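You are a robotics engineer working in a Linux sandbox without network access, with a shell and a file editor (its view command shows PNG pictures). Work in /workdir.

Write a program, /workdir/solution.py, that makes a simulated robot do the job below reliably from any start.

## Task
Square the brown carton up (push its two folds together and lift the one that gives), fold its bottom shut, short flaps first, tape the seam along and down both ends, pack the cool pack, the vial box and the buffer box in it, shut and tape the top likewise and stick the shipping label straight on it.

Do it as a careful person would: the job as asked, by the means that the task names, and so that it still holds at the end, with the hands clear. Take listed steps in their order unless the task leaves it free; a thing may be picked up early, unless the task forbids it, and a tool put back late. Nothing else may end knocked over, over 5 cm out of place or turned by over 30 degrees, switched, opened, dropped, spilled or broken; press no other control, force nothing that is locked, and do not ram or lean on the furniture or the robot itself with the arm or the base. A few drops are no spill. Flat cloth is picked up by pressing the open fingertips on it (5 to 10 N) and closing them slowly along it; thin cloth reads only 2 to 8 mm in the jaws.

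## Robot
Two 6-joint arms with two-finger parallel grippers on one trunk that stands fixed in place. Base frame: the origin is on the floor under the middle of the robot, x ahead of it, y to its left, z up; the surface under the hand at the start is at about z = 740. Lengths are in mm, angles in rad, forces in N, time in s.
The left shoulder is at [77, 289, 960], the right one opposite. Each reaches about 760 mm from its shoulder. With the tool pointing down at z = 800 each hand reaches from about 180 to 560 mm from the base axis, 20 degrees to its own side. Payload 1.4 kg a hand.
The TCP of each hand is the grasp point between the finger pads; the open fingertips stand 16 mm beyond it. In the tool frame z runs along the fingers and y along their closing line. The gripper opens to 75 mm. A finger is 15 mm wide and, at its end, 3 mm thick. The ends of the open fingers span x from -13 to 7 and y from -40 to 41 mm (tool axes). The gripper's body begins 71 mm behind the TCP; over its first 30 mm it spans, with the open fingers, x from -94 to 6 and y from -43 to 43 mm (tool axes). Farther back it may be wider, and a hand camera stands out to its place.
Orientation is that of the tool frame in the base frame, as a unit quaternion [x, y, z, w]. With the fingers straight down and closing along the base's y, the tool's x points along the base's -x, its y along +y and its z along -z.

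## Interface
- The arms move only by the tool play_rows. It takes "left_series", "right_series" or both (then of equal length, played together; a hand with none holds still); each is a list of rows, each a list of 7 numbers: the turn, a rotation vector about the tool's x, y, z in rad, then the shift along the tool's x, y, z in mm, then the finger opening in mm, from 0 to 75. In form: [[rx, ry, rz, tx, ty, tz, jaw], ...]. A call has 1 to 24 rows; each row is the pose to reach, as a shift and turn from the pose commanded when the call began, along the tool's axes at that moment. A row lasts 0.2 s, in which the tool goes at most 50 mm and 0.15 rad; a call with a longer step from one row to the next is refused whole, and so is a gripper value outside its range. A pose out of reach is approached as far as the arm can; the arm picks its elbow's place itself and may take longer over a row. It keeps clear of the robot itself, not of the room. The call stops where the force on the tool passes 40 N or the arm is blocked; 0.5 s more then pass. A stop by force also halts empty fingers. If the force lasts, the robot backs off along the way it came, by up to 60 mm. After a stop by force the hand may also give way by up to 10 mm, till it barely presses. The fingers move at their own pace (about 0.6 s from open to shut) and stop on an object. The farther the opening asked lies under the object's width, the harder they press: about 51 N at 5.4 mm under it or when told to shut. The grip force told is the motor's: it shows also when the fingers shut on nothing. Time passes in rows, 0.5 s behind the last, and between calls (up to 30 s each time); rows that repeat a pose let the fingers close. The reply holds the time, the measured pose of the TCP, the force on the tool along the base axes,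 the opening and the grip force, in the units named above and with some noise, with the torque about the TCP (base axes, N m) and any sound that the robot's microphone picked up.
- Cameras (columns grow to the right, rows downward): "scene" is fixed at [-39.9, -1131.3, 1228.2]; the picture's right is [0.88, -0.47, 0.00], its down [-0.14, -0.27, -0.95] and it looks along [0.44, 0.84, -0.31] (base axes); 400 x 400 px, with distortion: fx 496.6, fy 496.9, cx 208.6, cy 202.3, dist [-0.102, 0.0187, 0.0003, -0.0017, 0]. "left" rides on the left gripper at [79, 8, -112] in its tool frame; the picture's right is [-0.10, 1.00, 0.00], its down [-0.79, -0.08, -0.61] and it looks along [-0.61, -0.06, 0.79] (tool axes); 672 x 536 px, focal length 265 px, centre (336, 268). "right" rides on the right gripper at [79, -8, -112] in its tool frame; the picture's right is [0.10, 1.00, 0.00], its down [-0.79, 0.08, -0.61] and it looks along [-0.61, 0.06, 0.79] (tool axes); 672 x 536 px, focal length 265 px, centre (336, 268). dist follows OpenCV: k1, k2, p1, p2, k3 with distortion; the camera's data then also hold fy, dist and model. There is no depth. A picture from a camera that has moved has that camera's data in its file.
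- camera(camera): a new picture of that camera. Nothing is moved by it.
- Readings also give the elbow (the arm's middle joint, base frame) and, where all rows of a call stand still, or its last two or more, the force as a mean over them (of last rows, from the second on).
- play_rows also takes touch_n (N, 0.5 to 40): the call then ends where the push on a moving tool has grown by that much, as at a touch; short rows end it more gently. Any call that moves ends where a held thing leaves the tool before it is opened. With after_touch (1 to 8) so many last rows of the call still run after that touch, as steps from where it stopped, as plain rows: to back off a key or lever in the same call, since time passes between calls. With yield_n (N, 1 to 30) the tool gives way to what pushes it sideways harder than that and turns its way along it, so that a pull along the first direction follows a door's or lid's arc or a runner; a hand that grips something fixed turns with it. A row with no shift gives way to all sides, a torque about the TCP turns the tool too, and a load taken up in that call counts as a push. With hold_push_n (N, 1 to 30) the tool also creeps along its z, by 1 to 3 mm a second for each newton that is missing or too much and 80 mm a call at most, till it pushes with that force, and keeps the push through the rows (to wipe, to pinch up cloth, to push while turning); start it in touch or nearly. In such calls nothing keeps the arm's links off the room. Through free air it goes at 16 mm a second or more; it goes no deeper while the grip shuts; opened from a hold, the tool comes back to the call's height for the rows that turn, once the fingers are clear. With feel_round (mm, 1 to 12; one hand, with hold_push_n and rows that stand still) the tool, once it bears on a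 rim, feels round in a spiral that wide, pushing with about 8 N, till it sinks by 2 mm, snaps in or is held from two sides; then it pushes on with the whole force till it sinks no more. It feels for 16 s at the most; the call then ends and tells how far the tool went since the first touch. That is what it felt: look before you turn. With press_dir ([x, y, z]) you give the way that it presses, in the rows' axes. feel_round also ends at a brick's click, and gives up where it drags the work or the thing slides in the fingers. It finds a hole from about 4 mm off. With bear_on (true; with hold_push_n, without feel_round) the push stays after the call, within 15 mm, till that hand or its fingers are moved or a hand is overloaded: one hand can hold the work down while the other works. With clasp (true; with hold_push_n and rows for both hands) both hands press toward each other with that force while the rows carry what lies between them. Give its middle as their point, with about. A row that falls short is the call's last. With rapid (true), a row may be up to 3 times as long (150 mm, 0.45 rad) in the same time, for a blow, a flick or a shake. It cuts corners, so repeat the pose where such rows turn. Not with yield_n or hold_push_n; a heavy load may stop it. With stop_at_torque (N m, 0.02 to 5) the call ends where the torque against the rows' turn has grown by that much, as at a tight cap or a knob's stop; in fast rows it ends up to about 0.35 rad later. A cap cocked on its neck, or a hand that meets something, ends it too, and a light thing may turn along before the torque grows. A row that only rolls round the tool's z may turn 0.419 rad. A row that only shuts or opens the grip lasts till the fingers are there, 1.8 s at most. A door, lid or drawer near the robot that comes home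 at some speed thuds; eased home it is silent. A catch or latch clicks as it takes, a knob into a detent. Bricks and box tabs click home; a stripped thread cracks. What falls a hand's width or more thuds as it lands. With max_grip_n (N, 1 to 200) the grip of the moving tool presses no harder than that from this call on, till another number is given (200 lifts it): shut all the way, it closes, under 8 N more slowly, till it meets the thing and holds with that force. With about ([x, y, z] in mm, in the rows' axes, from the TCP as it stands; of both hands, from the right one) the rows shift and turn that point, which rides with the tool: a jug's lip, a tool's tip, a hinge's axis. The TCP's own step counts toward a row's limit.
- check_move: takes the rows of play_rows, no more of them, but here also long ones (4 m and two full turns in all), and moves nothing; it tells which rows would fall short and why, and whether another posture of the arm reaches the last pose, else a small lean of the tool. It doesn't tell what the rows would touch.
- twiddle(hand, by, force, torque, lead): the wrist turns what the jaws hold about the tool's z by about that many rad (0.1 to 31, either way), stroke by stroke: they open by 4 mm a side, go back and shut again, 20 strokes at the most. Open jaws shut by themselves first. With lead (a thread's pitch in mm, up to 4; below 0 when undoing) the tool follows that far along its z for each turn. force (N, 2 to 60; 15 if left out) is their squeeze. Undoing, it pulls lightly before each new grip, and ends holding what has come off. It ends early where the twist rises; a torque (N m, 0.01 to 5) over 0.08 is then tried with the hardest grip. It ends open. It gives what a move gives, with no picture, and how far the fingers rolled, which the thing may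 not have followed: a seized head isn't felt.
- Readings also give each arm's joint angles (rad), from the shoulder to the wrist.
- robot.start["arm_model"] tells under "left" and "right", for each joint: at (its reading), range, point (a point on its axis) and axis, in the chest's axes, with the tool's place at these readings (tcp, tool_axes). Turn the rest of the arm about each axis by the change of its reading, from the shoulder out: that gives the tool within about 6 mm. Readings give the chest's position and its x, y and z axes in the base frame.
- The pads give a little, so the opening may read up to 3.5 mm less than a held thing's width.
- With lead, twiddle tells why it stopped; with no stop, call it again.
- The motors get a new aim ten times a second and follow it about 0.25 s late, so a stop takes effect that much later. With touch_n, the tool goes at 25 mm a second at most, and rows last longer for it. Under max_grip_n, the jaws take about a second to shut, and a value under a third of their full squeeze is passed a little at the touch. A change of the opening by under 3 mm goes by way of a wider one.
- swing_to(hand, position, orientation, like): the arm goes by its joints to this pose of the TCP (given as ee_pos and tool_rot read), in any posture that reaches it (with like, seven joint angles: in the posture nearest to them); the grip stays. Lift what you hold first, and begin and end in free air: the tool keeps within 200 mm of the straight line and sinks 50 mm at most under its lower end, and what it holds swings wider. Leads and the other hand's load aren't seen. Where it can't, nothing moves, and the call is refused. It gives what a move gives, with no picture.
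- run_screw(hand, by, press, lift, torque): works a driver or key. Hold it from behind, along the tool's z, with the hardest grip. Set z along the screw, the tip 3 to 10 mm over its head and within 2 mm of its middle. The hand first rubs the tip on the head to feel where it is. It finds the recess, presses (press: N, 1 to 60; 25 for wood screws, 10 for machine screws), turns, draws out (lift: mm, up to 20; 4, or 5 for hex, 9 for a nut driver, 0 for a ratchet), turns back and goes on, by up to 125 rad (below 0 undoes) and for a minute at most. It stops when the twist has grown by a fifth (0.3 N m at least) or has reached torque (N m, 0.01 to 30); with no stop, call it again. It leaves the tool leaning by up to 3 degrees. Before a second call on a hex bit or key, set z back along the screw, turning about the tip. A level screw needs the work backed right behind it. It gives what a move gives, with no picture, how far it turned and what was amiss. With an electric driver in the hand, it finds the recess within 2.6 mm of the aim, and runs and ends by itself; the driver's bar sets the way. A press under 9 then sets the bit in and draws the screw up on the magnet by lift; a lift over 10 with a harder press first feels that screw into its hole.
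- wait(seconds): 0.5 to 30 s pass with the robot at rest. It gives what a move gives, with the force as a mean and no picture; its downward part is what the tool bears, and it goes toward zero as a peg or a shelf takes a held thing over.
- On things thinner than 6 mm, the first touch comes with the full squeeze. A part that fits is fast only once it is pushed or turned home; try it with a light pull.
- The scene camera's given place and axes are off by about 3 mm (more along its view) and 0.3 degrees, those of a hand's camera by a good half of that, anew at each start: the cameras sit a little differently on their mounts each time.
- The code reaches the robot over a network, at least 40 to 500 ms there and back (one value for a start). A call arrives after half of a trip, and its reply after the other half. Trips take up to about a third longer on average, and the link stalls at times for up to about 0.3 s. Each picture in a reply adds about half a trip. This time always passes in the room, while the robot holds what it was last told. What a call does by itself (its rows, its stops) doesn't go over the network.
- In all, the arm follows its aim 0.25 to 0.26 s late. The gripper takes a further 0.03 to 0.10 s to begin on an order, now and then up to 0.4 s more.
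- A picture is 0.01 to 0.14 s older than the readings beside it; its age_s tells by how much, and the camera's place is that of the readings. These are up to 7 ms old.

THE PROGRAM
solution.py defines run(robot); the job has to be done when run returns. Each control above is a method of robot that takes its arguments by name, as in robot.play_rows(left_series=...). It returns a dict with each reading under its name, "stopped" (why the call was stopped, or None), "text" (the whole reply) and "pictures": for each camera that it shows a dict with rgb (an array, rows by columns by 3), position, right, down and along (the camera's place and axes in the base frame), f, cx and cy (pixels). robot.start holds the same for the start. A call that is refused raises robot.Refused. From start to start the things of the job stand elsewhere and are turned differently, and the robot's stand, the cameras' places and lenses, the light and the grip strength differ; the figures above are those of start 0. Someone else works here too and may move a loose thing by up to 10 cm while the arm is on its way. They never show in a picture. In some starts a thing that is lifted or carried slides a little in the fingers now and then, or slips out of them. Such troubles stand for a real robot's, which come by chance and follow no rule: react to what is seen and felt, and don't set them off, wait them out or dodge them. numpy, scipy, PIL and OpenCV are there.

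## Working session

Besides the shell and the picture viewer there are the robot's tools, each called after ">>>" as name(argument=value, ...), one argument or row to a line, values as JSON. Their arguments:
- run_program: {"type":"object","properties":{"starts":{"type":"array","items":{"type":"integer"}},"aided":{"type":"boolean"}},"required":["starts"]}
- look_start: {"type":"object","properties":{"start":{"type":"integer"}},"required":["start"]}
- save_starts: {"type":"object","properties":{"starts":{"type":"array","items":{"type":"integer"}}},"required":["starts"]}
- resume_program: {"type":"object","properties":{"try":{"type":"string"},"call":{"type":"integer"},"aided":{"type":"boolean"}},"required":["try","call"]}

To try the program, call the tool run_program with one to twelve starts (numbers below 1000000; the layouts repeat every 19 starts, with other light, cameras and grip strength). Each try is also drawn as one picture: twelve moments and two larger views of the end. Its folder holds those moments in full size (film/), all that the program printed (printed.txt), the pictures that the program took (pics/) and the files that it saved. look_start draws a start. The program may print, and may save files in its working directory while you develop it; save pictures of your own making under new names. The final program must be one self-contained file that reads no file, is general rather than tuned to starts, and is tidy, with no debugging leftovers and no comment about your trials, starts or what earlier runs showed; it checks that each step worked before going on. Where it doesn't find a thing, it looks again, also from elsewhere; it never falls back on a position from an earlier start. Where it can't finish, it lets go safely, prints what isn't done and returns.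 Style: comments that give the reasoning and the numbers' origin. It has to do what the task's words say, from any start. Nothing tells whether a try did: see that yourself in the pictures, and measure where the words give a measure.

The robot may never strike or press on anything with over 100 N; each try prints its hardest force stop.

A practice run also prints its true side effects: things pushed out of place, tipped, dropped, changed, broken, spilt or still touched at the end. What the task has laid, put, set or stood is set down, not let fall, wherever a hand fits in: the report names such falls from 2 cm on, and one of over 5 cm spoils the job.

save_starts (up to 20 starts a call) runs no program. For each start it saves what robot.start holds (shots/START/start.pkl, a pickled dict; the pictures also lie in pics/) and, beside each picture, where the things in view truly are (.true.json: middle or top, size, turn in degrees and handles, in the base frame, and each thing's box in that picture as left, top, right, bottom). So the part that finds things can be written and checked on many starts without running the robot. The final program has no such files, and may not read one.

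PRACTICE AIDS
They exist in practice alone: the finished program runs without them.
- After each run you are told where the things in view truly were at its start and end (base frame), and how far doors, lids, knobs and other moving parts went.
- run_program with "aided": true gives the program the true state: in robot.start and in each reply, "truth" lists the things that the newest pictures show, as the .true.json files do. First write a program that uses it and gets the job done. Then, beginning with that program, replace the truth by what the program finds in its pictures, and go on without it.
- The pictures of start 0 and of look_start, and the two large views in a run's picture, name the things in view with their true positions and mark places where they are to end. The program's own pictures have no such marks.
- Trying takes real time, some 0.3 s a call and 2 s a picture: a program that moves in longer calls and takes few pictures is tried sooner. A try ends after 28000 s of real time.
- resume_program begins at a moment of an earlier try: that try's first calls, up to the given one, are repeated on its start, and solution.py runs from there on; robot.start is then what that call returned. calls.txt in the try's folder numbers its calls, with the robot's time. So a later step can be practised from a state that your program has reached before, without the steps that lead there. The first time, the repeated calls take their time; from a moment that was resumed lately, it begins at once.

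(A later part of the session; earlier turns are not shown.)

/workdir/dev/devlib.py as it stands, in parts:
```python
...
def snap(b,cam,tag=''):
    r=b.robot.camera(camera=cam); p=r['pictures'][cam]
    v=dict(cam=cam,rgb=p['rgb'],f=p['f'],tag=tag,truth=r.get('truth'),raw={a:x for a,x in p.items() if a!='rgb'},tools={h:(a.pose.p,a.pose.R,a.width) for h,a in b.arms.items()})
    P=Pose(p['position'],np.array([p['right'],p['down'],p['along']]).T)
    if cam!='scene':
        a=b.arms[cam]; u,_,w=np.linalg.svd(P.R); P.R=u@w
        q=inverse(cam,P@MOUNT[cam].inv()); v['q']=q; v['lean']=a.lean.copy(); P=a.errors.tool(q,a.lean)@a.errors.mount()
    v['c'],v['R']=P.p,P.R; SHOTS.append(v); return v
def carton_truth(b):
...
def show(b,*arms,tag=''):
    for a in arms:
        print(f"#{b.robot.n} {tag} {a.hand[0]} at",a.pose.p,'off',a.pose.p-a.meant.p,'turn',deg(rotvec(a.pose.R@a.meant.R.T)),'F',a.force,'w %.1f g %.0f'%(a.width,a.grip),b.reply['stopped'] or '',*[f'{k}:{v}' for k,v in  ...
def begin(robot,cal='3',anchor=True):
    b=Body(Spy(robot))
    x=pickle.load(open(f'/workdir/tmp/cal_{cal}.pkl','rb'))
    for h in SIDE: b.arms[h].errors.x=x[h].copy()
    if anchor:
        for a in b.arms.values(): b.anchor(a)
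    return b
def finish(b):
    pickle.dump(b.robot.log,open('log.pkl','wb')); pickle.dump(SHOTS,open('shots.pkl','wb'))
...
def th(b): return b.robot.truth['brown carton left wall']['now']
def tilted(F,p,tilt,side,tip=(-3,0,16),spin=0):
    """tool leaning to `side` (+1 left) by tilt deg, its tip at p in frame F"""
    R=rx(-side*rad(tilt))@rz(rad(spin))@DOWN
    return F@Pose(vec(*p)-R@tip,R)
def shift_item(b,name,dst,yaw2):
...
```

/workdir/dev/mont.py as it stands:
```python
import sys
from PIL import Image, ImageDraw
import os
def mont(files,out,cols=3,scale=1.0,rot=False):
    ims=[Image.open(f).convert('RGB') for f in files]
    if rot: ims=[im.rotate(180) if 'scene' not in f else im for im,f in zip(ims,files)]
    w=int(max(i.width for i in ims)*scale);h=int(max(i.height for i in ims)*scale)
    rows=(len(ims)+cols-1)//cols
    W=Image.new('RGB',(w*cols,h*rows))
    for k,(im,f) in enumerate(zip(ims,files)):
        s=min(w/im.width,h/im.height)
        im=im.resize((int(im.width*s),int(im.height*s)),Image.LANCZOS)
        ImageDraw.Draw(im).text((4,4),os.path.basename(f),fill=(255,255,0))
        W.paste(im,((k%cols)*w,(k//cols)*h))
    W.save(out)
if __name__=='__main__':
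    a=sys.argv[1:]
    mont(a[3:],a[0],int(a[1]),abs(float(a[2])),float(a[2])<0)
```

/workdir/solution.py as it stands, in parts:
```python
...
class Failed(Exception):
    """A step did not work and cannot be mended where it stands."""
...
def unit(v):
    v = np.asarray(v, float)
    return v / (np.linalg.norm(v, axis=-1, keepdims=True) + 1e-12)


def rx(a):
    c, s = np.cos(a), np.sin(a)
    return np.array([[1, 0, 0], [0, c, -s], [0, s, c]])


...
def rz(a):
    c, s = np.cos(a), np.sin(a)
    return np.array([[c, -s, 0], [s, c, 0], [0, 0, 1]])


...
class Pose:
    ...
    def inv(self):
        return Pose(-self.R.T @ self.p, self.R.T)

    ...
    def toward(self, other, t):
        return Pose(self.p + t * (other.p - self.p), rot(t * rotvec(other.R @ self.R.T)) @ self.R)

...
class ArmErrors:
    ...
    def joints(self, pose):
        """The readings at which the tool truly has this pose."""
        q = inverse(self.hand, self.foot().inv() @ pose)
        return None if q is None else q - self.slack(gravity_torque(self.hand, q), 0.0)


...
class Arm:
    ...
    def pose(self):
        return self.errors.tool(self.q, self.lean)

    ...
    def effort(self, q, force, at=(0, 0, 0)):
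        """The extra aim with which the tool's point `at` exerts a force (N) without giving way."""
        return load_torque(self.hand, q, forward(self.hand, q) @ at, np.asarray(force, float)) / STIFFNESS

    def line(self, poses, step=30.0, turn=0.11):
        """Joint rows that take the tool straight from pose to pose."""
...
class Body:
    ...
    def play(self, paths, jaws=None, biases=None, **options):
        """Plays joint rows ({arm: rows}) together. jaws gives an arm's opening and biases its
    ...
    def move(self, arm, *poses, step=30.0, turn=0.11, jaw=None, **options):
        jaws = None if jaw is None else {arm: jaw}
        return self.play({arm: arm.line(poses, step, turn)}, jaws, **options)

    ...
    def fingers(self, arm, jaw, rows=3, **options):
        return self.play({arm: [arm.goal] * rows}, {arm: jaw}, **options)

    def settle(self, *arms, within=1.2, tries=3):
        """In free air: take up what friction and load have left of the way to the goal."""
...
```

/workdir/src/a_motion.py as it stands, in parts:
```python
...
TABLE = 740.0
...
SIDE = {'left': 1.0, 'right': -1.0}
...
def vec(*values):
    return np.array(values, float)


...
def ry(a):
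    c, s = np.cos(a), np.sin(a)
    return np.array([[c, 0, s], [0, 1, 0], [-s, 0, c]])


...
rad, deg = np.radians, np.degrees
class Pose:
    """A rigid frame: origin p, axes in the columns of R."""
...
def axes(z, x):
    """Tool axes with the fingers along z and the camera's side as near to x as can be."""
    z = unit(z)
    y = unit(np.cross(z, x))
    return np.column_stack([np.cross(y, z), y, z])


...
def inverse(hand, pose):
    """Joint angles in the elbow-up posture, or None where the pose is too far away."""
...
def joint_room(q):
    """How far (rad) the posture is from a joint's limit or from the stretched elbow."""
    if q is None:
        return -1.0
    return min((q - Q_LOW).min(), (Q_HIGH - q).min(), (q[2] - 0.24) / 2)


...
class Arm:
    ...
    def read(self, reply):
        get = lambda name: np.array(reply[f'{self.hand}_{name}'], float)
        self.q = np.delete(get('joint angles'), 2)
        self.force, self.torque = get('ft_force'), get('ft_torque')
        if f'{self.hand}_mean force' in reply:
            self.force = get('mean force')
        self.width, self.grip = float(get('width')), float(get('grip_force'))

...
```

```bash
cd /workdir; cat dev/devlib.py; echo ------; cat dev/mk.sh dev/lib.py; echo ------; cat dev/e9.py; echo ------; cat dev/e10.py; echo -----; cat dev/e11.py
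```

```text
import pickle, os, time
np.set_printoptions(precision=1,suppress=True,linewidth=170)
class Spy:
    """logs calls"""
    def __init__(s,robot): s.r=robot; s.start=robot.start; s.Refused=robot.Refused; s.log=[]; s.n=0; s.truth={}; s.note(robot.start,'start',{})
    def note(s,r,name,k):
        for t in r.get('truth') or []: s.truth[t['name']]=t
        d=dict(r); d['pictures']={c:{a:b for a,b in p.items() if a!='rgb'} for c,p in r.get('pictures',{}).items()}; d['call']=(name,k); s.log.append(d)
    def __getattr__(s,name):
        def f(**k):
            r=getattr(s.r,name)(**k); s.n+=1; s.note(r,name,k); return r
        return f
SHOTS=[]
def snap(b,cam,tag=''):
    r=b.robot.camera(camera=cam); p=r['pictures'][cam]
    v=dict(cam=cam,rgb=p['rgb'],f=p['f'],tag=tag,truth=r.get('truth'),raw={a:x for a,x in p.items() if a!='rgb'},tools={h:(a.pose.p,a.pose.R,a.width) for h,a in b.arms.items()})
    P=Pose(p['position'],np.array([p['right'],p['down'],p['along']]).T)
    if cam!='scene':
        a=b.arms[cam]; u,_,w=np.linalg.svd(P.R); P.R=u@w
        q=inverse(cam,P@MOUNT[cam].inv()); v['q']=q; v['lean']=a.lean.copy(); P=a.errors.tool(q,a.lean)@a.errors.mount()
    v['c'],v['R']=P.p,P.R; SHOTS.append(v); return v
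def carton_truth(b):
    T=b.robot.truth; o=[]
    for k in ('left wall','back wall','right wall'):
        if 'brown carton '+k in T: o.append('%s %.1f'%(k[0],T['brown carton '+k]['now']))
    for e in ('bottom','top'):
        o.append(e+' '+' '.join('%s%d'%(k[0],T[f'brown carton {k} {e} flap']['now']) for k in ('left','right','front','back') if f'brown carton {k} {e} flap' in T))
    for k in ('brown carton','brown carton inside'):
        if k in T: t=T[k]; o.append('%s %s y%d t%s'%(k[6:],t.get('centre',t.get('top')),t['yaw'],t.get('tilt')))
    return ' | '.join(o)
def show(b,*arms,tag=''):
    for a in arms:
        print(f"#{b.robot.n} {tag} {a.hand[0]} at",a.pose.p,'off',a.pose.p-a.meant.p,'turn',deg(rotvec(a.pose.R@a.meant.R.T)),'F',a.force,'w %.1f g %.0f'%(a.width,a.grip),b.reply['stopped'] or '',*[f'{k}:{v}' for k,v in b.reply.items() if 'sound' in k or 'hear' in k])
def begin(robot,cal='3',anchor=True):
    b=Body(Spy(robot))
    x=pickle.load(open(f'/workdir/tmp/cal_{cal}.pkl','rb'))
    for h in SIDE: b.arms[h].errors.x=x[h].copy()
    if anchor:
        for a in b.arms.values(): b.anchor(a)
    return b
def finish(b):
    pickle.dump(b.robot.log,open('log.pkl','wb')); pickle.dump(SHOTS,open('shots.pkl','wb'))
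def ortho(v,x0,x1,y0,y1,z,s=2,F=None):
    """picture: up = +x, left = +y (of frame F)"""
    xs=np.arange(x1,x0,-1/s);ys=np.arange(y1,y0,-1/s);A,B=np.meshgrid(xs,ys,indexing='ij')
    W=np.dstack([A,B,np.full_like(A,z)]); W=W if F is None else F@W
    P=(W-v['c'])@v['R'];uv=P[...,:2]/np.maximum(P[...,2:],1)*v['f']+[335.5,267.5]
    return cv2.remap(v['rgb'],uv.astype(np.float32),None,cv2.INTER_CUBIC)
def th(b): return b.robot.truth['brown carton left wall']['now']
def tilted(F,p,tilt,side,tip=(-3,0,16),spin=0):
    """tool leaning to `side` (+1 left) by tilt deg, its tip at p in frame F"""
    R=rx(-side*rad(tilt))@rz(rad(spin))@DOWN
    return F@Pose(vec(*p)-R@tip,R)
def shift_item(b,name,dst,yaw2):
    L=b.left
    P=lambda p,y,z:Pose((p[0],p[1],z),rz(rad(y))@DOWN)
    for k in range(3):
        t=b.robot.truth[name]; src=t['centre']; yaw=wrap(t['yaw'],180)
        b.swing(L,P(src,yaw,860),jaw=75); snap(b,'left')
        if np.allclose(src,b.robot.truth[name]['centre'],atol=2): break
    b.move(L,P(src,yaw,800)); b.settle(L); b.move(L,P(src,yaw,764),step=12); b.fingers(L,0,rows=5,max_grip_n=25); show(b,L)
    b.move(L,P(src,yaw,840),P(dst,yaw2,840)); b.move(L,P(dst,yaw2,764),step=15); b.fingers(L,75,max_grip_n=200); b.move(L,P(dst,yaw2,860))
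------
#!/bin/bash
# mk.sh experiment.py : library + dev helpers + experiment -> solution.py
cd /workdir; cat src/[a-y]_*.py dev/devlib.py $1 > solution.py; python3 -m py_compile solution.py
import glob
exec(''.join(open(f).read() for f in sorted(glob.glob('/workdir/src/[a-y]_*.py')))+open('/workdir/dev/devlib.py').read())
------
def run(robot):
    b=begin(robot,'7');L,R=b.left,b.right
    try:
        shift_item(b,'vial box',(300,450),0); shift_item(b,'buffer box',(430,450),0)
        t=b.robot.truth['brown carton']; F=Pose((*t['centre'][:2],TABLE),rz(rad(t['yaw']+90)))
        b.play({L:L.arc(tilted(F,(3,118,80),30,1)),R:R.arc(tilted(F,(3,-275,80),8,-1))},jaws={L:0,R:0})
        b.play({L:L.line([tilted(F,(3,118,12),30,1)],15),R:R.line([tilted(F,(3,-275,12),8,-1)],15)}); b.settle(L,R)
        b.play({L:L.line([tilted(F,(3,116,-1),30,1)],4),R:R.line([tilted(F,(3,-273,1),8,-1)],4)})
        l0,r0=L.bias.copy(),R.bias.copy(); TIP=(-3,0,16)
        b.play({L:[L.goal]*3},biases={L:[l0,l0+L.effort(L.goal,(0,0,-12),TIP)]})
        b.move(R,tilted(F,(3,-256,1),8,-1),step=4); show(b,R,L); print(carton_truth(b))
        A=(F.inv()@(L.pose@TIP))[1]-5
        def fold(t,f):
            t=rad(t); c=vec(3,A-220-150*np.cos(t),3.5+150*np.sin(t))
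            return c+(0,-6,-9),F.R@(f*unit(vec(3,A,0)-c))
        def go(ts,fs,step=4):
            rows,rb,lb,lr=[],[R.bias],[L.bias],[]
            for t,f in zip(ts,fs):
                p,force=fold(t,f); q=R.errors.joints(tilted(F,p,np.interp(t,(0,90),(8,0)),-1)); rows.append(q); rb.append(r0+R.effort(q,force,(-3,0,6)))
                ql=L.errors.joints(tilted(F,(3,116,-1),np.interp(t,(50,100),(30,50)),1)); lr.append(ql); lb.append(l0+L.effort(ql,F.R@(0,-.7*f,-12),TIP))
            b.play({R:rows,L:lr},biases={R:rb[1:],L:lb[1:]}); show(b,R,tag=str(ts[-1])); print('    ',carton_truth(b)[:7],carton_truth(b)[-90:-40])
        go([2]*3,[4,8,10]); go(np.linspace(3,12,6),[10]*6)
        go([12]*5,np.linspace(12,22,5)); go([12]*3,np.linspace(24,28,3))
        f=lambda t:np.interp(t,(25,35,50,70,90,120),(26,21,15,11,9,7))
        for a,c in ((13,25),(26,45),(47,70),(72,90)):
            ts=np.arange(a,c+.1,2); go(ts,f(ts))
        for peak in (100,112,124):
            ts=np.linspace(80,peak,10); go(ts,f(ts))
            ts=np.linspace(peak,peak-55,10); go(ts,np.linspace(f(peak),0,10)*np.r_[1,.6,.3,[0]*7])
        b.play({R:R.line([R.meant+(0,-30,0),R.meant+(0,-40,60)]),L:L.line([L.meant+(0,15,10),L.meant+(0,40,120)])},biases={R:r0*0,L:l0*0}); snap(b,'scene'); print(carton_truth(b))
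    except Failed as e: print(e)
    finish(b)
------
def run(robot):
    b=begin(robot,'7');L,R=b.left,b.right
    try:
        F=Pose((415,75,TABLE)); TIP=(-3,0,16)
        def low(p,tilt,jaw,back=0): return tilted(F,p,tilt,-1,(-3,-jaw/2,16-back))
        b.play({L:L.arc(tilted(F,(3,118,80),30,1)),R:R.arc(low((3,-275,80),45,30))},jaws={L:0,R:30})
        b.play({L:L.line([tilted(F,(3,118,12),30,1)],15),R:R.line([low((3,-275,12),45,30)],15)}); b.settle(L,R)
        b.play({L:L.line([tilted(F,(3,116,-1),30,1)],4),R:R.line([low((3,-273,1),45,30)],4)})
        l0,r0=L.bias.copy(),R.bias.copy()
        b.play({L:[L.goal]*3},biases={L:[l0,l0+L.effort(L.goal,(0,0,-12),TIP)]})
        A=(F.inv()@(L.pose@TIP))[1]-5; print('A',A+75)
        def fold(t,lift=0):
            t=rad(t); c=vec(0,-220-150*np.cos(t),3.5+150*np.sin(t)); c=rx(-rad(lift))@c
            return c+(3,A,0),F.R@unit(-c)
        b.move(R,low((3,A-355,1),45,30),step=4)
        b.move(R,low(fold(2,5)[0]+(0,0,-4),58,30,25),low(fold(2,11)[0]+(0,0,-4),72,30,50),low(fold(2,13)[0]+(0,0,-4),75,30,92),step=6); show(b,R,L); print(carton_truth(b)); snap(b,'right')
        def go(poses,forces,jaw,ltilt=30,at=(-3,0,-66),tag=''):
            rows=[R.errors.joints(p) for p in poses]; lr=[L.errors.joints(tilted(F,(3,116,-1),a,1)) for a in np.ones(len(rows))*ltilt]
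            b.play({R:rows,L:lr},jaws={R:jaw},biases={R:[r0+R.effort(q,f,at) for q,f in zip(rows,forces)],L:[l0+L.effort(q,(0,-.7*f[1],-12),TIP) for q,f in zip(lr,forces)]})
            show(b,R,tag=tag); print('    ',carton_truth(b)[:7],carton_truth(b)[-90:-40])
        P=R.meant; u=vec(0,1,-.12)
        go([P]*3,[u*f for f in (3,6,8)],30)
        for f in (10,14,18,22,26,30):
            go([P]*4,[u*f]*4,75,tag=str(f))
            if th(b)>12: break
        if th(b)>12:
            snap(b,'right')
            Q=lambda t:tilted(F,fold(t)[0]+(0,8,0),90-t/2-3,-1,(-3,-12,-66))
            go([P.toward(Q(42),s) for s in np.linspace(.1,1,10)],[u*f]*10,75); snap(b,'right')
            P=R.meant
            go([P.toward(Q(22),s) for s in np.linspace(.1,1,8)],[u*x for x in np.linspace(f,0,8)],75)
            b.move(R,low(fold(2,8)[0],70,75,50),low(fold(2,3)[0]+(0,-6,-6),50,75,5),low(fold(2,0)[0]+(0,-25,6),45,75,0),step=8); print(carton_truth(b))
            b.move(R,tilted(F,(3,A-390,10),8,-1),jaw=0); b.move(R,tilted(F,(3,A-372,5),8,-1),step=5)
            def arc(ts,fs):
                go([tilted(F,fold(t)[0]+(0,-10,-20),np.interp(t,(0,90),(8,12)),-1) for t in ts],[fold(t)[1]*f for t,f in zip(ts,fs)],0,np.interp(ts,(50,100),(30,50)),(-3,0,-4),str(ts[-1]))
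            f=lambda t:np.interp(t,(25,35,50,70,90,120),(22,19,14,10,8,6))
            arc([10]*4,[4,8,12,16])
            for a,c in ((11,25),(26,46),(47,71),(72,90)):
                ts=np.arange(a,c+.1,2); arc(ts,f(ts))
            for peak in (100,112,124):
                ts=np.linspace(80,peak,10); arc(ts,f(ts))
                ts=np.linspace(peak,peak-50,10); arc(ts,np.linspace(f(peak),0,10)*np.r_[1,.6,.3,[0]*7])
            b.play({R:R.line([R.meant+(0,-30,0),R.meant+(0,-40,60)]),L:L.line([L.meant+(0,15,10),L.meant+(0,40,120)])},biases={R:r0*0,L:l0*0}); snap(b,'scene'); print(carton_truth(b))
    except Exception as e: print(repr(e))
    finish(b)
-----
def run(robot):
    b=begin(robot,'7');L,R=b.left,b.right
    try:
        b.move(L,Pose((330,330,980),DOWN))
        TIP=(-3,0,16)
        def frame():
            t=b.robot.truth['brown carton']; return Pose((*t['centre'][:2],TABLE),rz(rad(t['yaw']+90)))
        def top(t,dz=0): return tilted(F,(0,-110-150*np.cos(rad(t))+16,7+150*np.sin(rad(t))+dz),30,-1)
        def go(ts,fv,fh):
            rows=[R.errors.joints(top(t)) for t in ts]; n=len(ts)
            b.play({R:rows},biases={R:[R.effort(q,F.R@(0,h,-v),TIP) for q,v,h in zip(rows,np.ones(n)*fv,np.ones(n)*fh)]}); show(b,R,tag=str(ts[-1])); print('    ',carton_truth(b)[:7],carton_truth(b)[-90:-40])
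        for peak,hold in ((125,25),(150,0),(150,0)):
            F=frame(); t0=th(b)
            b.move(R,top(t0,30)); b.move(R,top(t0,3),step=8)
            go([t0]*4,[2,5,8,10],[1,2,3,4])
            ts=np.linspace(t0,peak,20); go(ts,np.interp(ts,(90,110,150),(12,14,9)),np.interp(ts,(70,110,130),(4,2,0)))
            if hold: b.take(b.robot.wait(seconds=hold)); print('held',th(b))
            ts=np.linspace(peak,85,16); go(ts,np.interp(ts,(85,110,150),(1,5,7)),np.interp(ts,(70,110,130),(0,1,0)))
            b.play({R:R.line([top(85,30)],10)},biases={R:np.zeros(6)}); print('rest',th(b))
        b.take(b.robot.wait(seconds=10)); print('rest',th(b))
        snap(b,'scene')
    except Exception as e: print(repr(e))
    finish(b)
```

```bash
cd /workdir; ls start0/pics shots/7 shots/7/pics runs/015_start7 runs/015_start7/film tmp | head -150; cat shots/0/pics/*scene*.true.json | head -c 6000
```

```text
runs/015_start7:
calls.txt
film
film.png
log.pkl
pics
printed.txt
shots.pkl
solution.py

runs/015_start7/film:
00_0s.png
01_14s.png
02_26s.png
03_32s.png
04_44s.png
05_55s.png
06_69s.png
07_81s.png
08_94s.png
09_100s.png
10_112s.png
11_117s.png

shots/7:
pics
start.pkl

shots/7/pics:
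000_left.json
000_left.png
000_left.true.json
000_right.json
000_right.png
000_right.true.json
000_scene.json
000_scene.png
000_scene.true.json

start0/pics:
000_left.json
000_left.png
000_right.json
000_right.png
000_scene.json
000_scene.png

tmp:
B_005_start3.pkl
B_005_start7.pkl
C_005_start3.pkl
C_005_start7.pkl
D_005_start3.pkl
D_005_start7.pkl
V_005_start3.pkl
V_005_start7.pkl
all_left.png
all_right.png
all_scene.png
cal_3.pkl
cal_7.pkl
m.png
m2.png
max_left.png
max_right.png
s0_left.png
s0_right.png
s0_scene.png
t.py
{"time_s": 0.0, "things": [{"name": "brown carton", "centre": [466.0, -112.0, 742.0], "size": [220.0, 101.0, 4.0], "yaw": -85.0, "tilt": 0, "foot_top_z": [740.0, 743.0]}, {"name": "cool pack", "centre": [443.0, 202.0, 752.0], "size": [122.0, 55.0, 24.0], "yaw": 0.0, "tilt": 0, "foot_top_z": [740.0, 764.0], "box": [121, 200, 163, 216]}, {"name": "brown carton inside", "top": [422.0, -116.0, 818.0], "size": [208.0, 138.0], "yaw": -85.0}, {"name": "vial box", "centre": [301.0, 139.0, 760.0], "size": [105.0, 52.0, 40.0], "yaw": 96.0, "tilt": 0, "foot_top_z": [740.0, 780.0], "box": [86, 206, 120, 234]}, {"name": "buffer box", "centre": [496.0, 102.0, 758.0], "size": [85.0, 46.0, 36.0], "yaw": -125.0, "tilt": 0, "foot_top_z": [740.0, 776.0], "box": [161, 202, 183, 224]}, {"name": "shipping label", "centre": [686.0, -386.0, 815.0], "size": [76.0, 114.0, 0.0], "yaw": -78.0, "tilt": 0, "foot_top_z": [814.0, 816.0], "box": [314, 228, 373, 252]}, {"name": "brown carton front bottom flap", "centre": [377.0, -119.0, 742.0], "handles": [[345.0, -86.0, 742.0]], "moves": "turns", "axis": [-0.08, 1.0, 0.0], "pivot": [416.0, -116.0, 742.0], "now": 0.0, "shut_open": [90.0, 0.0], "box": [133, 242, 176, 276]}, {"name": "brown carton left bottom flap", "centre": [379.0, -84.0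, 748.0], "handles": [[351.0, -110.0, 749.0]], "moves": "turns", "axis": [0.08, -1.0, 0.03], "pivot": [417.0, -81.0, 748.0], "now": 0.0, "shut_open": [90.0, 0.0], "box": [134, 235, 188, 260]}, {"name": "brown carton back bottom flap", "centre": [389.0, -269.0, 751.0], "handles": [[363.0, -306.0, 751.0]], "moves": "turns", "axis": [0.08, -1.0, 0.0], "pivot": [427.0, -266.0, 751.0], "now": 0.0, "shut_open": [90.0, 0.0], "box": [160, 253, 242, 301]}, {"name": "brown carton left wall", "centre": [463.0, -77.0, 748.0], "moves": "turns", "axis": [-1.0, -0.08, 0.0], "pivot": [469.0, -152.0, 749.0], "now": 2.0, "shut_open": [90.0, 0.0], "box": [160, 228, 221, 252]}, {"name": "brown carton right bottom flap", "centre": [396.0, -303.0, 744.0], "handles": [[364.0, -282.0, 744.0]], "moves": "turns", "axis": [-0.08, 1.0, -0.03], "pivot": [434.0, -300.0, 744.0], "now": -0.0, "shut_open": [90.0, 0.0], "box": [176, 275, 243, 302]}, {"name": "brown carton back wall", "centre": [478.0, -262.0, 751.0], "moves": "turns", "axis": [-1.0, -0.08, 0.0], "pivot": [487.0, -371.0, 749.0], "now": 178.0, "shut_open": [90.0, 0.0], "box": [188, 243, 281, 291]}, {"name": "brown carton right wall", "centre": [481.0, -297.0, 744.0], "moves": "turns", "axis": [-1.0, -0.08, 0.0], "pivot": [475.0, -222.0, 743.0], "now": 2.0, "shut_open": [90.0, 0.0], "box": [243, 283, 267, 292]}, {"name": "brown carton left top flap", "centre": [548.0, -70.0, 748.0], "handles": [[578.0, -68.0, 748.0]], "moves": "turns", "axis": [-0.08, 1.0, -0.03], "pivot": [510.0, -73.0, 748.0], "now": 0.0, "shut_open": [90.0, 0.0], "box": [193, 222, 246, 243]}, {"name": "brown carton front top flap", "centre": [555.0, -105.0, 742.0], "handles": [[584.0, -103.0, 742.0]], "moves": "turns", "axis": [0.08, -1.0, 0.0], "pivot": [516.0, -108.0,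 742.0], "now": 0.0, "shut_open": [90.0, 0.0]}, {"name": "brown carton back top flap", "centre": [566.0, -254.0, 751.0], "handles": [[596.0, -252.0, 751.0]], "moves": "turns", "axis": [-0.08, 1.0, 0.0], "pivot": [528.0, -257.0, 751.0], "now": 0.0, "shut_open": [90.0, 0.0], "box": [224, 237, 308, 277]}]}
```

View /workdir/start0/pics/000_scene.png

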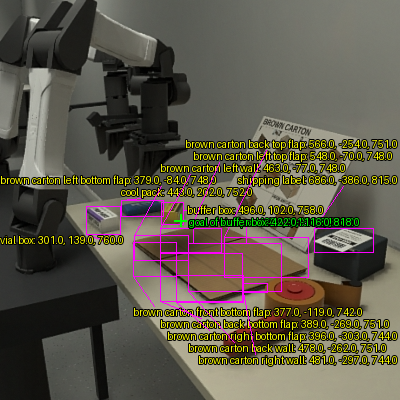

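```bash
cd /workdir; python3 dev/mont.py tmp/m.png 2 -1 shots/0/pics/000_left.png shots/0/pics/000_right.png shots/7/pics/000_left.png shots/7/pics/000_right.png; cat runs/015_start7/printed.txt | head -60
```

```text
A 189.6996271404425
#11  r at [ 415.5 -102.1  817.7] off [  0.6 -10.6  -4.8] turn [-0.7  1.  -1.8] F [-0.9 -7.1 -0.1] w 29.8 g 0 
#11  l at [414.8 202.1 752.1] off [ 0.2  3.1 -0.8] turn [ 0.2 -0.   0.2] F [-0.6  0.1 14.6] w 0.0 g 43 
l 2.0 | b 178.0 | bottom l0 f0 b0 | top l0 f0 b0 | carton [416.0, 85.0, 763.0] y-90 t11 | carton inside [371.0, 99.0, 839.0] y-90 tNone
#13  r at [ 416.  -100.7  818.6] off [ 1.2 -9.3 -3.8] turn [-0.6  0.9 -2. ] F [  2.6 -13.7  -1.4] w 29.9 g 1 
     l 2.0 | b0 | carton [416.0, 85.0, 763.0] y-90 t11 | carton
#14 10 r at [414.5 -98.6 818.4] off [-0.4 -7.1 -4. ] turn [-0.8  1.  -1.5] F [  1.1 -13.5  -0.8] w 74.9 g 1 
     l 2.0 | 0 b0 | carton [416.0, 84.0, 757.0] y-90 t8 | carto
#15 14 r at [415.2 -97.6 817.7] off [ 0.4 -6.1 -4.8] turn [-1.1  0.9 -1.6] F [  1.1 -16.3  -0.4] w 74.9 g 0 
     l 2.0 | 0 b0 | carton [416.0, 84.0, 757.0] y-90 t8 | carto
#16 18 r at [414.8 -95.9 815.5] off [-0.  -4.4 -7. ] turn [-1.9  0.9 -1.6] F [ -0.2 -17.8   0.8] w 74.9 g 1 
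     l 10.0  0 b0 | carton [416.0, 83.0, 750.0] y-90 t4 | carto
#17 22 r at [412.2 -90.9 809.6] off [ -2.6   0.6 -12.9] turn [-3.9  0.8 -1.2] F [ -0.8 -16.5   0.4] w 74.9 g 1 
     l 14.7  0 b0 | carton [414.0, 87.0, 746.0] y-90 t2 | carto
#19  r at [413.9 -73.2 814.8] off [ -1.   -4.6 -13.1] turn [-5.1  1.1 -1.4] F [ -4.6 -21.8   2.9] w 74.9 g 1 
     l 27.4  0 b0 | carton [414.0, 93.0, 742.0] y-90 t0 | carto
#21  r at [416.9 -93.6 794.3] off [ 2.   0.8 -1.1] turn [-0.4 -0.9 -0.1] F [-0.9 -1.1  1.8] w 74.9 g 0 
     l 11.4  0 b0 | carton [416.0, 92.0, 742.0] y-89 t0 | carto
l 11.4 | b 168.6 | r 11.4 | bottom l0 r0 f0 b0 | top l0 f0 b0 | carton [419.0, 33.0, 743.0] y-90 t1 | carton inside [375.0, 34.0, 820.0] y-90 tNone
#26 10 r at [ 409.8 -171.7  765.5] off [-4.9 18.8  0.2] turn [3.1 0.8 0.5] F [ 1.8 -8.8 -2.2] w 0.0 g 35 
     l 4.8 | 0 b0 | carton [419.0, 88.0, 742.0] y-90 t0 | carto
#27 25.0 r at [ 408.8 -162.8  805.2] off [-5.8 16.1  2.5] turn [1.9 1.3 0.8] F [  0.5 -15.5   0.9] w 0.0 g 35 
     l 20.3  0 b0 | carton [419.0, 88.0, 742.0] y-90 t0 | carto
#28 46.0 r at [ 409.4 -139.1  849.1] off [-5.4  8.3  2. ] turn [0.8 1.1 0.5] F [ -3.4 -11.7   3. ] w 0.0 g 36 
     l 39.9  0 b0 | carton [419.0, 89.0, 742.0] y-90 t0 | carto
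#29 71.0 r at [407.9 -77.1 878.9] off [-6.9 15.2 -2. ] turn [2.  1.1 0.3] F [-2.4 -4.1  1.9] w 0.0 g 35 
     l 70.5  0 b0 | carton [421.0, 90.0, 742.0] y-91 t0 | carto
#30 90.0 r at [409.9 -30.  882.4] off [-4.9 13.7 -6.7] turn [2.  1.  0.3] F [-5.4 -4.4 -0.4] w 0.0 g 36 
     l 90.1  0 b0 | carton [421.0, 89.0, 743.0] y-91 t1 | carto
#31 100.0 r at [410.1  -6.4 879.2] off [-4.7 11.4 -7.6] turn [1.2 0.9 0.3] F [-8.7 -8.6 -0.8] w 0.0 g 36 
     l 100.7 0 b0 | carton [423.0, 88.0, 745.0] y-90 t1 | carto
#32 50.0 r at [ 415.2 -137.1  852.8] off [ 0.4  2.5 -1.3] turn [0.3 0.1 0. ] F [ 5.4  2.6 -0.7] w 0.0 g 36 
     l 43.0  0 b0 | carton [424.0, 90.0, 742.0] y-90 t0 | carto
#33 112.0 r at [408.6  17.7 871.5] off [-6.2  5.3 -6.7] turn [0.  1.2 0.4] F [-9.8 -9.1  0.2] w 0.0 g 36 
     l 113.5 0 b0 | carton [423.0, 87.0, 743.0] y-92 t1 | carto
#34 62.0 r at [ 414.4 -112.3  871.4] off [-0.3  1.6 -0.2] turn [ 0.3  0.1 -0.2] F [ 0.3  1.1 -1.2] w 0.0 g 36 
     l 56.4  0 b0 | carton [427.0, 88.0, 742.0] y-90 t0 | carto
#35 124.0 r at [407.   31.7 858. ] off [-7.9 -8.4 -5.4] turn [-2.3  1.3 -0.2] F [-7.2 -9.7  1.2] w 0.0 g 35 
     l 129.4 0 b0 | carton [422.0, 75.0, 748.0] y-93 t3 | carto
#36 74.0 r at [413.2 -82.1 880.9] off [-1.6  2.8 -2.4] turn [ 0.2  0.2 -0.2] F [ 7.2  3.1 -0.1] w 0.0 g 36 
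     l 70.3  0 b0 | carton [425.0, 90.0, 742.0] y-92 t0 | carto
l 69.0 | b 111.0 | r 69.0 | bottom l0 r0 f0 b0 | top l1 r0 f0 b0 | carton [425.0, 89.0, 742.0] y-92 t0 | carton inside [380.0, 90.0, 818.0] y-92 tNone
```

View /workdir/tmp/m.png

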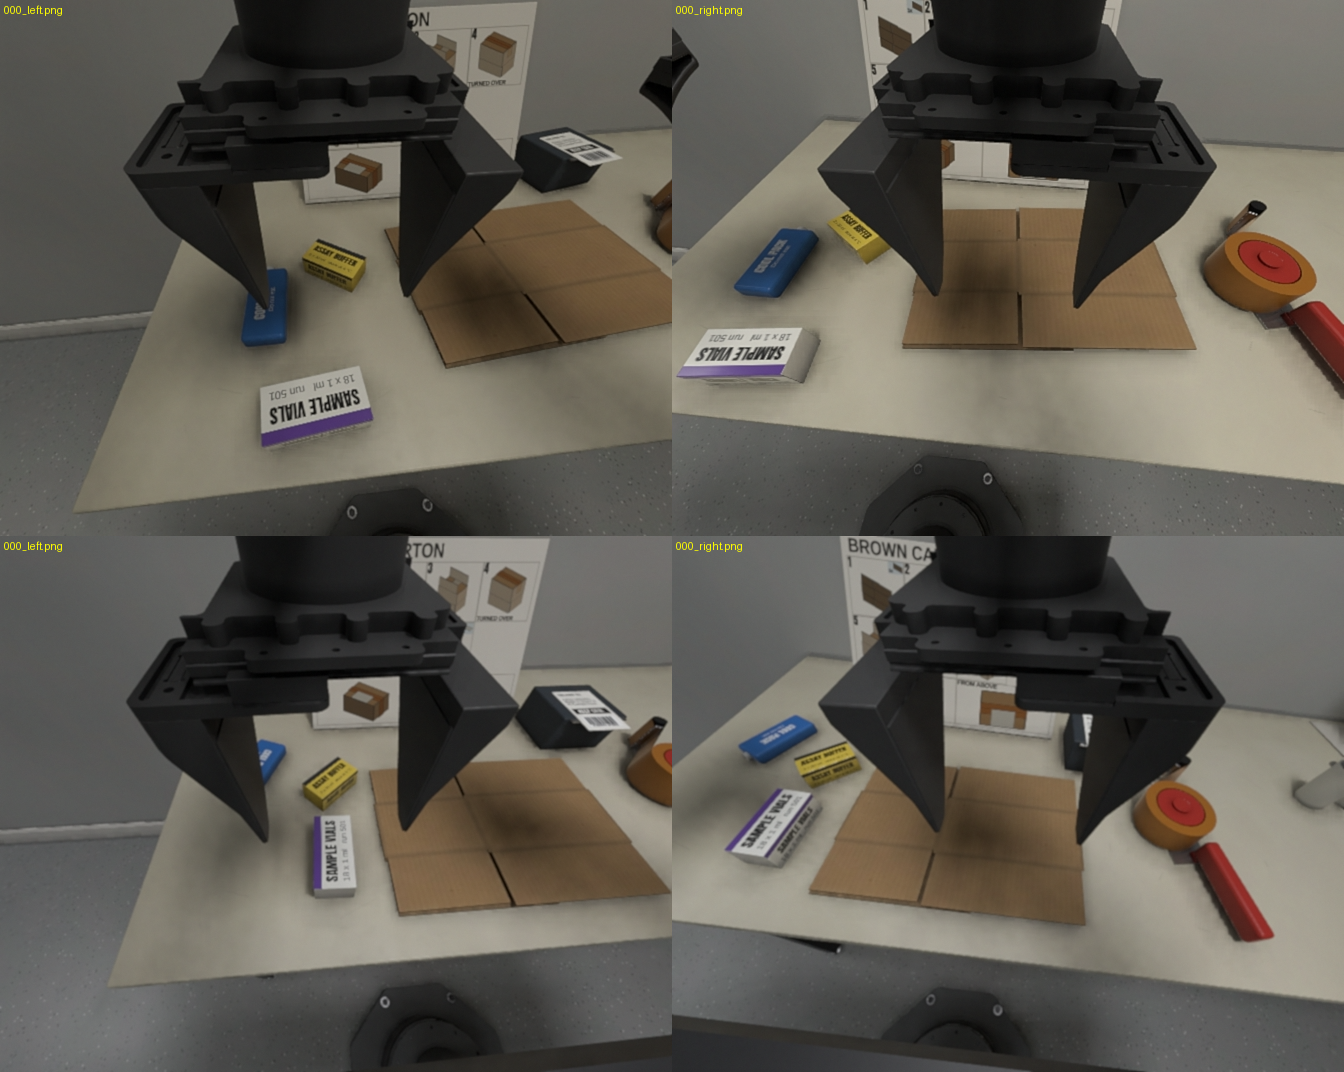

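```bash
cd /workdir; cat > tmp/t.py <<'E'
exec(open('/workdir/dev/lib.py').read())
def clasp(hand,C,beta,phi,cam,half=113.5):
    s=SIDE[hand]; back=ry(rad(phi))@vec(0,s*np.cos(rad(beta)),np.sin(rad(beta)))
    R=axes(-back,cam*vec(0,-s,0))   # cam=1: camera toward the wall
    return Pose(C+(0,s*half,0)-R@(-3,0,16),R)
for cx,cy in ((380,0),(420,40)):
  for cam in (1,-1):
    for beta in (15,25,35,45):
        out=[]
        for phi in range(-180,181,15):
            r=min(joint_room(inverse(h,clasp(h,vec(cx,cy,TABLE+z),beta,phi,cam))) for h in SIDE for z in (80,160))
            out.append('%3d'%deg(r) if r>0 else '  .')
        print(cx,cy,cam,beta,''.join(out))
print('             ',''.join('%3d'%(p/15) for p in range(-180,181,15)))
E
python3 tmp/t.py
```

```text
380 0 1 15   .  .  .  .  .  .  .  . 12 12 12 12 12 13 13 13  .  .  .  .  .  .  .  .  .
380 0 1 25   .  .  .  .  .  .  .  . 12 23 23 23 23 22 22  8  .  .  .  .  .  .  .  .  .
380 0 1 35   .  .  .  .  .  .  .  .  8 24 23 23 23 24 18  2  .  .  .  .  .  .  .  .  .
380 0 1 45   .  .  .  .  .  .  .  .  4 21 20 20 20 21 13  .  .  .  .  .  .  .  .  .  .
380 0 -1 15   .  .  .  .  .  .  .  .  . 16 15 14 13 12 11  6  .  .  .  .  .  .  .  .  .
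380 0 -1 25   .  .  .  .  .  .  .  .  . 17 25 25 23 22 18  .  .  .  .  .  .  .  .  .  .
380 0 -1 35   .  .  .  .  .  .  .  .  . 14 24 36 34 31 13  .  .  .  .  .  .  .  .  .  .
380 0 -1 45   .  .  .  .  .  .  .  .  . 13 24 38 44 27  7  .  .  .  .  .  .  .  .  .  .
420 40 1 15   .  .  .  .  .  .  .  1  7  9 10  7  4  3  3  .  .  .  .  .  .  .  .  .  .
420 40 1 25   .  .  .  .  .  .  .  . 14 17 14 12 11 11  6  .  .  .  .  .  .  .  .  .  .
420 40 1 35   .  .  .  .  .  .  .  . 13 17 15 13 13 13  4  .  .  .  .  .  .  .  .  .  .
420 40 1 45   .  .  .  .  .  .  .  . 12 16 14 13 12 13  1  .  .  .  .  .  .  .  .  .  .
420 40 -1 15   .  .  .  .  .  .  .  .  2 10 11 12 13 13  .  .  .  .  .  .  .  .  .  .  .
420 40 -1 25   .  .  .  .  .  .  .  .  3 22 22 22 22 17  .  .  .  .  .  .  .  .  .  .  .
420 40 -1 35   .  .  .  .  .  .  .  .  6 23 33 33 33 17  .  .  .  .  .  .  .  .  .  .  .
420 40 -1 45   .  .  .  .  .  .  .  .  9 20 33 38 36 15  .  .  .  .  .  .  .  .  .  .  .
              -12-11-10 -9 -8 -7 -6 -5 -4 -3 -2 -1  0  1  2  3  4  5  6  7  8  9 10 11 12
```

```bash
cd /workdir; cat > dev/steps.py <<'E'
TIP=vec(-3,0,16)
def tr(b,k): return b.robot.truth['brown carton'+(' '+k if k else '')]
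def lying_frame(b):
    t=tr(b,''); return Pose((*t['centre'][:2],TABLE),rz(rad(t['yaw']+90)))
def drive(b,plans,jaws=None,**o):
    """plans: arm -> (poses, forces, at)"""
    rows={a:[] for a in plans}; bias={a:[] for a in plans}
    for a,(poses,forces,at) in plans.items():
        forces=np.broadcast_to(np.array(forces,float),(len(poses),3))
        for p,f in zip(poses,forces):
            q=a.errors.joints(p)
            if joint_room(q)<0: raise Failed(f'{a.hand} unreachable {p.p}')
            rows[a].append(q); bias[a].append(getattr(a,'b0',0)+a.effort(q,f,at))
    return b.play(rows,jaws,bias,**o)
def both(b,lp,rp,step=30,jaws=None,**o):
    return b.play({b.left:b.left.line(lp,step),b.right:b.right.line(rp,step)},jaws,**o)
def relax(b,*arms):
    for a in arms: a.b0=np.zeros(6); a.bias=np.zeros(6)
def square(b,peak=150):
    L,R=b.left,b.right; F=lying_frame(b)
    def low(p,tilt,jaw,back=0): return tilted(F,p,tilt,-1,(-3,-jaw/2,16-back))
    b.play({L:L.arc(tilted(F,(3,118,80),30,1)),R:R.arc(low((3,-275,80),45,30))},jaws={L:0,R:30})
    both(b,[tilted(F,(3,118,12),30,1)],[low((3,-275,12),45,30)],15); b.settle(L,R)
    both(b,[tilted(F,(3,116,-1),30,1)],[low((3,-273,1),45,30)],4)
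    L.b0,R.b0=L.bias.copy(),R.bias.copy()
    stop=lambda tilt=30,d=(0,0,0):tilted(F,vec(3,116,-1)+d,tilt,1)
    drive(b,{L:([stop()]*3,[(0,0,0),(0,0,-6),(0,0,-12)],TIP)})
    A=(F.inv()@(L.pose@TIP))[1]-5
    def fold(t,lift=0):
        t=rad(t); c=vec(0,-220-150*np.cos(t),3.5+150*np.sin(t)); c=rx(-rad(lift))@c
        return c+(3,A,0),F.R@unit(-c)
    b.move(R,low((3,A-355,1),45,30),step=4)
    b.move(R,low(fold(2,5)[0]+(0,0,-4),58,30,25),low(fold(2,11)[0]+(0,0,-4),72,30,50),low(fold(2,13)[0]+(0,0,-4),75,30,92),step=6)
    def go(poses,forces,jaw,at=(-3,0,-66),ltilt=30,tag=''):
        n=len(poses); forces=np.array(forces)
        drive(b,{R:(poses,forces,at),L:([stop(a) for a in np.ones(n)*ltilt],[F.R@(0,-.7*(F.R.T@f)[1],-12) for f in forces],TIP)},{R:jaw})
        show(b,R,tag=tag+' th %.1f'%th(b))
    P=R.meant; u=F.R@vec(0,1,-.12)
    go([P]*3,[u*f for f in (3,6,8)],30)
    for f in (12,16,20,24,28):
        go([P]*4,[u*f]*4,75,tag=str(f))
        if th(b)>10: break
    Q=lambda t:tilted(F,fold(t)[0]+(0,8,0),90-t/2-3,-1,(-3,-12,-66))
    go([P.toward(Q(42),s) for s in np.linspace(.1,1,10)],[u*max(f,24)]*10,75); go([Q(42)]*3,[u*26]*3,75)
    P=R.meant
    go([P.toward(Q(22)+F.R@(0,-12,0),s) for s in np.linspace(.1,1,8)],[u*x for x in np.linspace(f,0,8)],75)
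    # pin the carton, draw the scoop out
    drive(b,{L:([stop(30,(0,4,6)),stop(30,(0,0,18)),stop(30,(0,-26,22)),stop(30,(0,-26,14)),stop(30,(0,-26,10)),stop(30,(0,-26,10))],[(0,0,0)]*4+[(0,0,-2),(0,0,-4)],TIP)})
    b.move(R,low(fold(2,7)[0],70,75,50),low(fold(2,2)[0]+(0,6,-4),50,75,5),low(fold(2,0)[0]+(0,-22,4),45,75,0),step=8); print('drawn',carton_truth(b)[:7],tr(b,'')['centre'])
    drive(b,{L:([stop(30,(0,-26,22)),stop(30,(0,4,18)),stop(30,(0,3,6)),stop(),stop(),stop()],[(0,0,0)]*4+[(0,0,-6),(0,0,-12)],TIP)})
    b.move(R,low(fold(2,0)[0]+(0,-50,30),25,75,0)); b.move(R,tilted(F,(3,A-392,20),8,-1),jaw=0); b.fingers(R,0,2); b.move(R,tilted(F,(3,A-385,10),8,-1),tilted(F,(3,A-370,10),8,-1),step=6)
    def at(t):
        return tilted(F,fold(t)[0]+rx(-rad(max(0,t-100)))@(0,-10,-20),np.interp(t,(0,80,115),(8,10,-12)),-1)
    def force(t):
        fh=np.interp(t,(25,35,50,70,90,105,120,150),(22,19,13.5,9,6.5,4.5,2.5,0)); fv=np.interp(t,(10,25,50,70,90,105,120,150),(2,3.5,5,5,6,9,10,8))
        return F.R@(0,fh,-fv)
    def arc(ts,k=1):
        go([at(t) for t in ts],[force(t)*s for t,s in zip(ts,np.ones(len(ts))*k)],0,(-3,0,-4),np.interp(ts,(50,100),(30,50)),str(ts[-1]))
    arc([12]*4,[.2,.4,.6,.8])
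    for a,c in ((13,25),(26,46),(48,75),(78,105)): arc(np.arange(a,c+.1,2 if a<47 else 3))
    b.play({L:L.line([stop(50,(0,25,8)),stop(50,(0,110,40)),stop(30,(0,130,130))],20)},biases={L:np.zeros(6)}); relax(b,L); print('free',th(b),tr(b,'')['centre'])
    for ts in (np.linspace(108,130,8),np.linspace(132,peak,8)):
        drive(b,{R:([at(t) for t in ts],[force(t) for t in ts],(-3,0,6))}); show(b,R,tag='th %.1f %s'%(th(b),tr(b,'')['centre'])); print(F.inv()@(R.pose@TIP))
    ts=np.linspace(peak,84,18); drive(b,{R:([at(t) for t in ts],[force(t)*np.interp(t,(95,peak),(0,.7)) for t in ts],(-3,0,6))})
    relax(b,R); b.move(R,R.meant+F.R@(0,-30,0),R.meant+F.R@(0,-40,70)); print('rest',carton_truth(b))
def clasp_pose(hand,C,phi,gap=0,beta=32):
    """C: frame at the middle between the end walls, y along the box"""
    s=SIDE[hand]; back=ry(rad(phi))@vec(0,s*np.cos(rad(beta)),np.sin(rad(beta)))
    R=axes(-back,vec(0,-s,0))
    return C@Pose(vec(0,s*(113.5+gap),0)-R@(-9,0,16),R)
def quarter(b,C,C2,top=165):
    L,R=b.left,b.right; arms=(L,R)
    P=lambda C,phi,gap=0:[clasp_pose(a.hand,C,phi,gap) for a in arms]
    a0,a1=-56,34
    u=P(C+(0,0,110),a0,45); b.play({L:L.arc(u[0]),R:R.arc(u[1])},jaws={L:75,R:75})
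    u,v=P(C,a0,35),P(C,a0,10); both(b,[u[0],v[0]],[u[1],v[1]]); b.settle(L,R); L.b0,R.b0=L.bias.copy(),R.bias.copy()
    def go(seq):
        drive(b,{a:([clasp_pose(a.hand,c,phi,gap) for c,phi,gap,f in seq],[c.R@(0,-SIDE[a.hand]*f,0) for c,phi,gap,f in seq],TIP) for a in arms}); show(b,L,R)
    go([(C,a0,g,f) for g,f in ((6,0),(2,0),(0,2),(0,4),(0,6),(0,7),(0,7))])
    H=Pose((*C.p[:2],TABLE+top),C.R); H2=Pose((*C2.p[:2],TABLE+top),C2.R)
    go([(C.toward(H,t),a0,0,7) for t in np.linspace(.1,1,6)]+[(H.toward(H2,t),a0+90*t,0,7) for t in np.linspace(.05,1,16)]); print(carton_truth(b))
    go([(H2.toward(C2+(0,0,-3),t),a1,0,7) for t in np.linspace(.15,1,8)])
    go([(C2,a1,g,f) for g,f in ((0,4),(0,1),(5,0),(15,0),(35,0))]); relax(b,L,R)
    u=P(C2+(0,0,60),a1-25,60); both(b,[u[0]],[u[1]]); print(carton_truth(b))
def finger(B,p,lean,side,out=None,tip=TIP):
    """hand leaning to its side by lean, the camera outward; tip at p in frame B"""
    R=rx(-side*rad(lean))@axes(-Z,side*Y)
    return B@Pose(vec(*p)-R@tip,R)
def short_flaps(b,B,peak,r=52):
    """B: frame in the middle of the open face at the short flaps' hinge height"""
    L,R=b.left,b.right
    def at(a,t,off=0):
        s=SIDE[a.hand]; t=rad(t); d=3.5+off
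        return finger(B,(0,s*(110-r*np.sin(t)+d*np.cos(t)),r*np.cos(t)+d*np.sin(t)),np.interp(deg(t),(100,150),(32,22)),s,tip=(3,0,15))
    b.play({a:a.arc(at(a,0,25)+(0,0,50)) for a in (L,R)},jaws={L:30,R:30}); both(b,[at(L,0,15)],[at(R,0,15)]); b.settle(L,R)
    return at
E
cat > dev/e12.py <<'E'
def run(robot):
    b=begin(robot,'7');L,R=b.left,b.right
    try:
        shift_item(b,'vial box',(300,450),0); shift_item(b,'buffer box',(430,450),0)
        square(b); snap(b,'scene'); print(carton_truth(b))
    except Exception as e: print(repr(e))
    finish(b)
E
cat > dev/mk.sh <<'E'
#!/bin/bash
cd /workdir; cat src/[a-y]_*.py dev/devlib.py dev/steps.py $1 > solution.py; python3 -m py_compile solution.py
E
dev/mk.sh dev/e12.py
```

```text
(no output)
```

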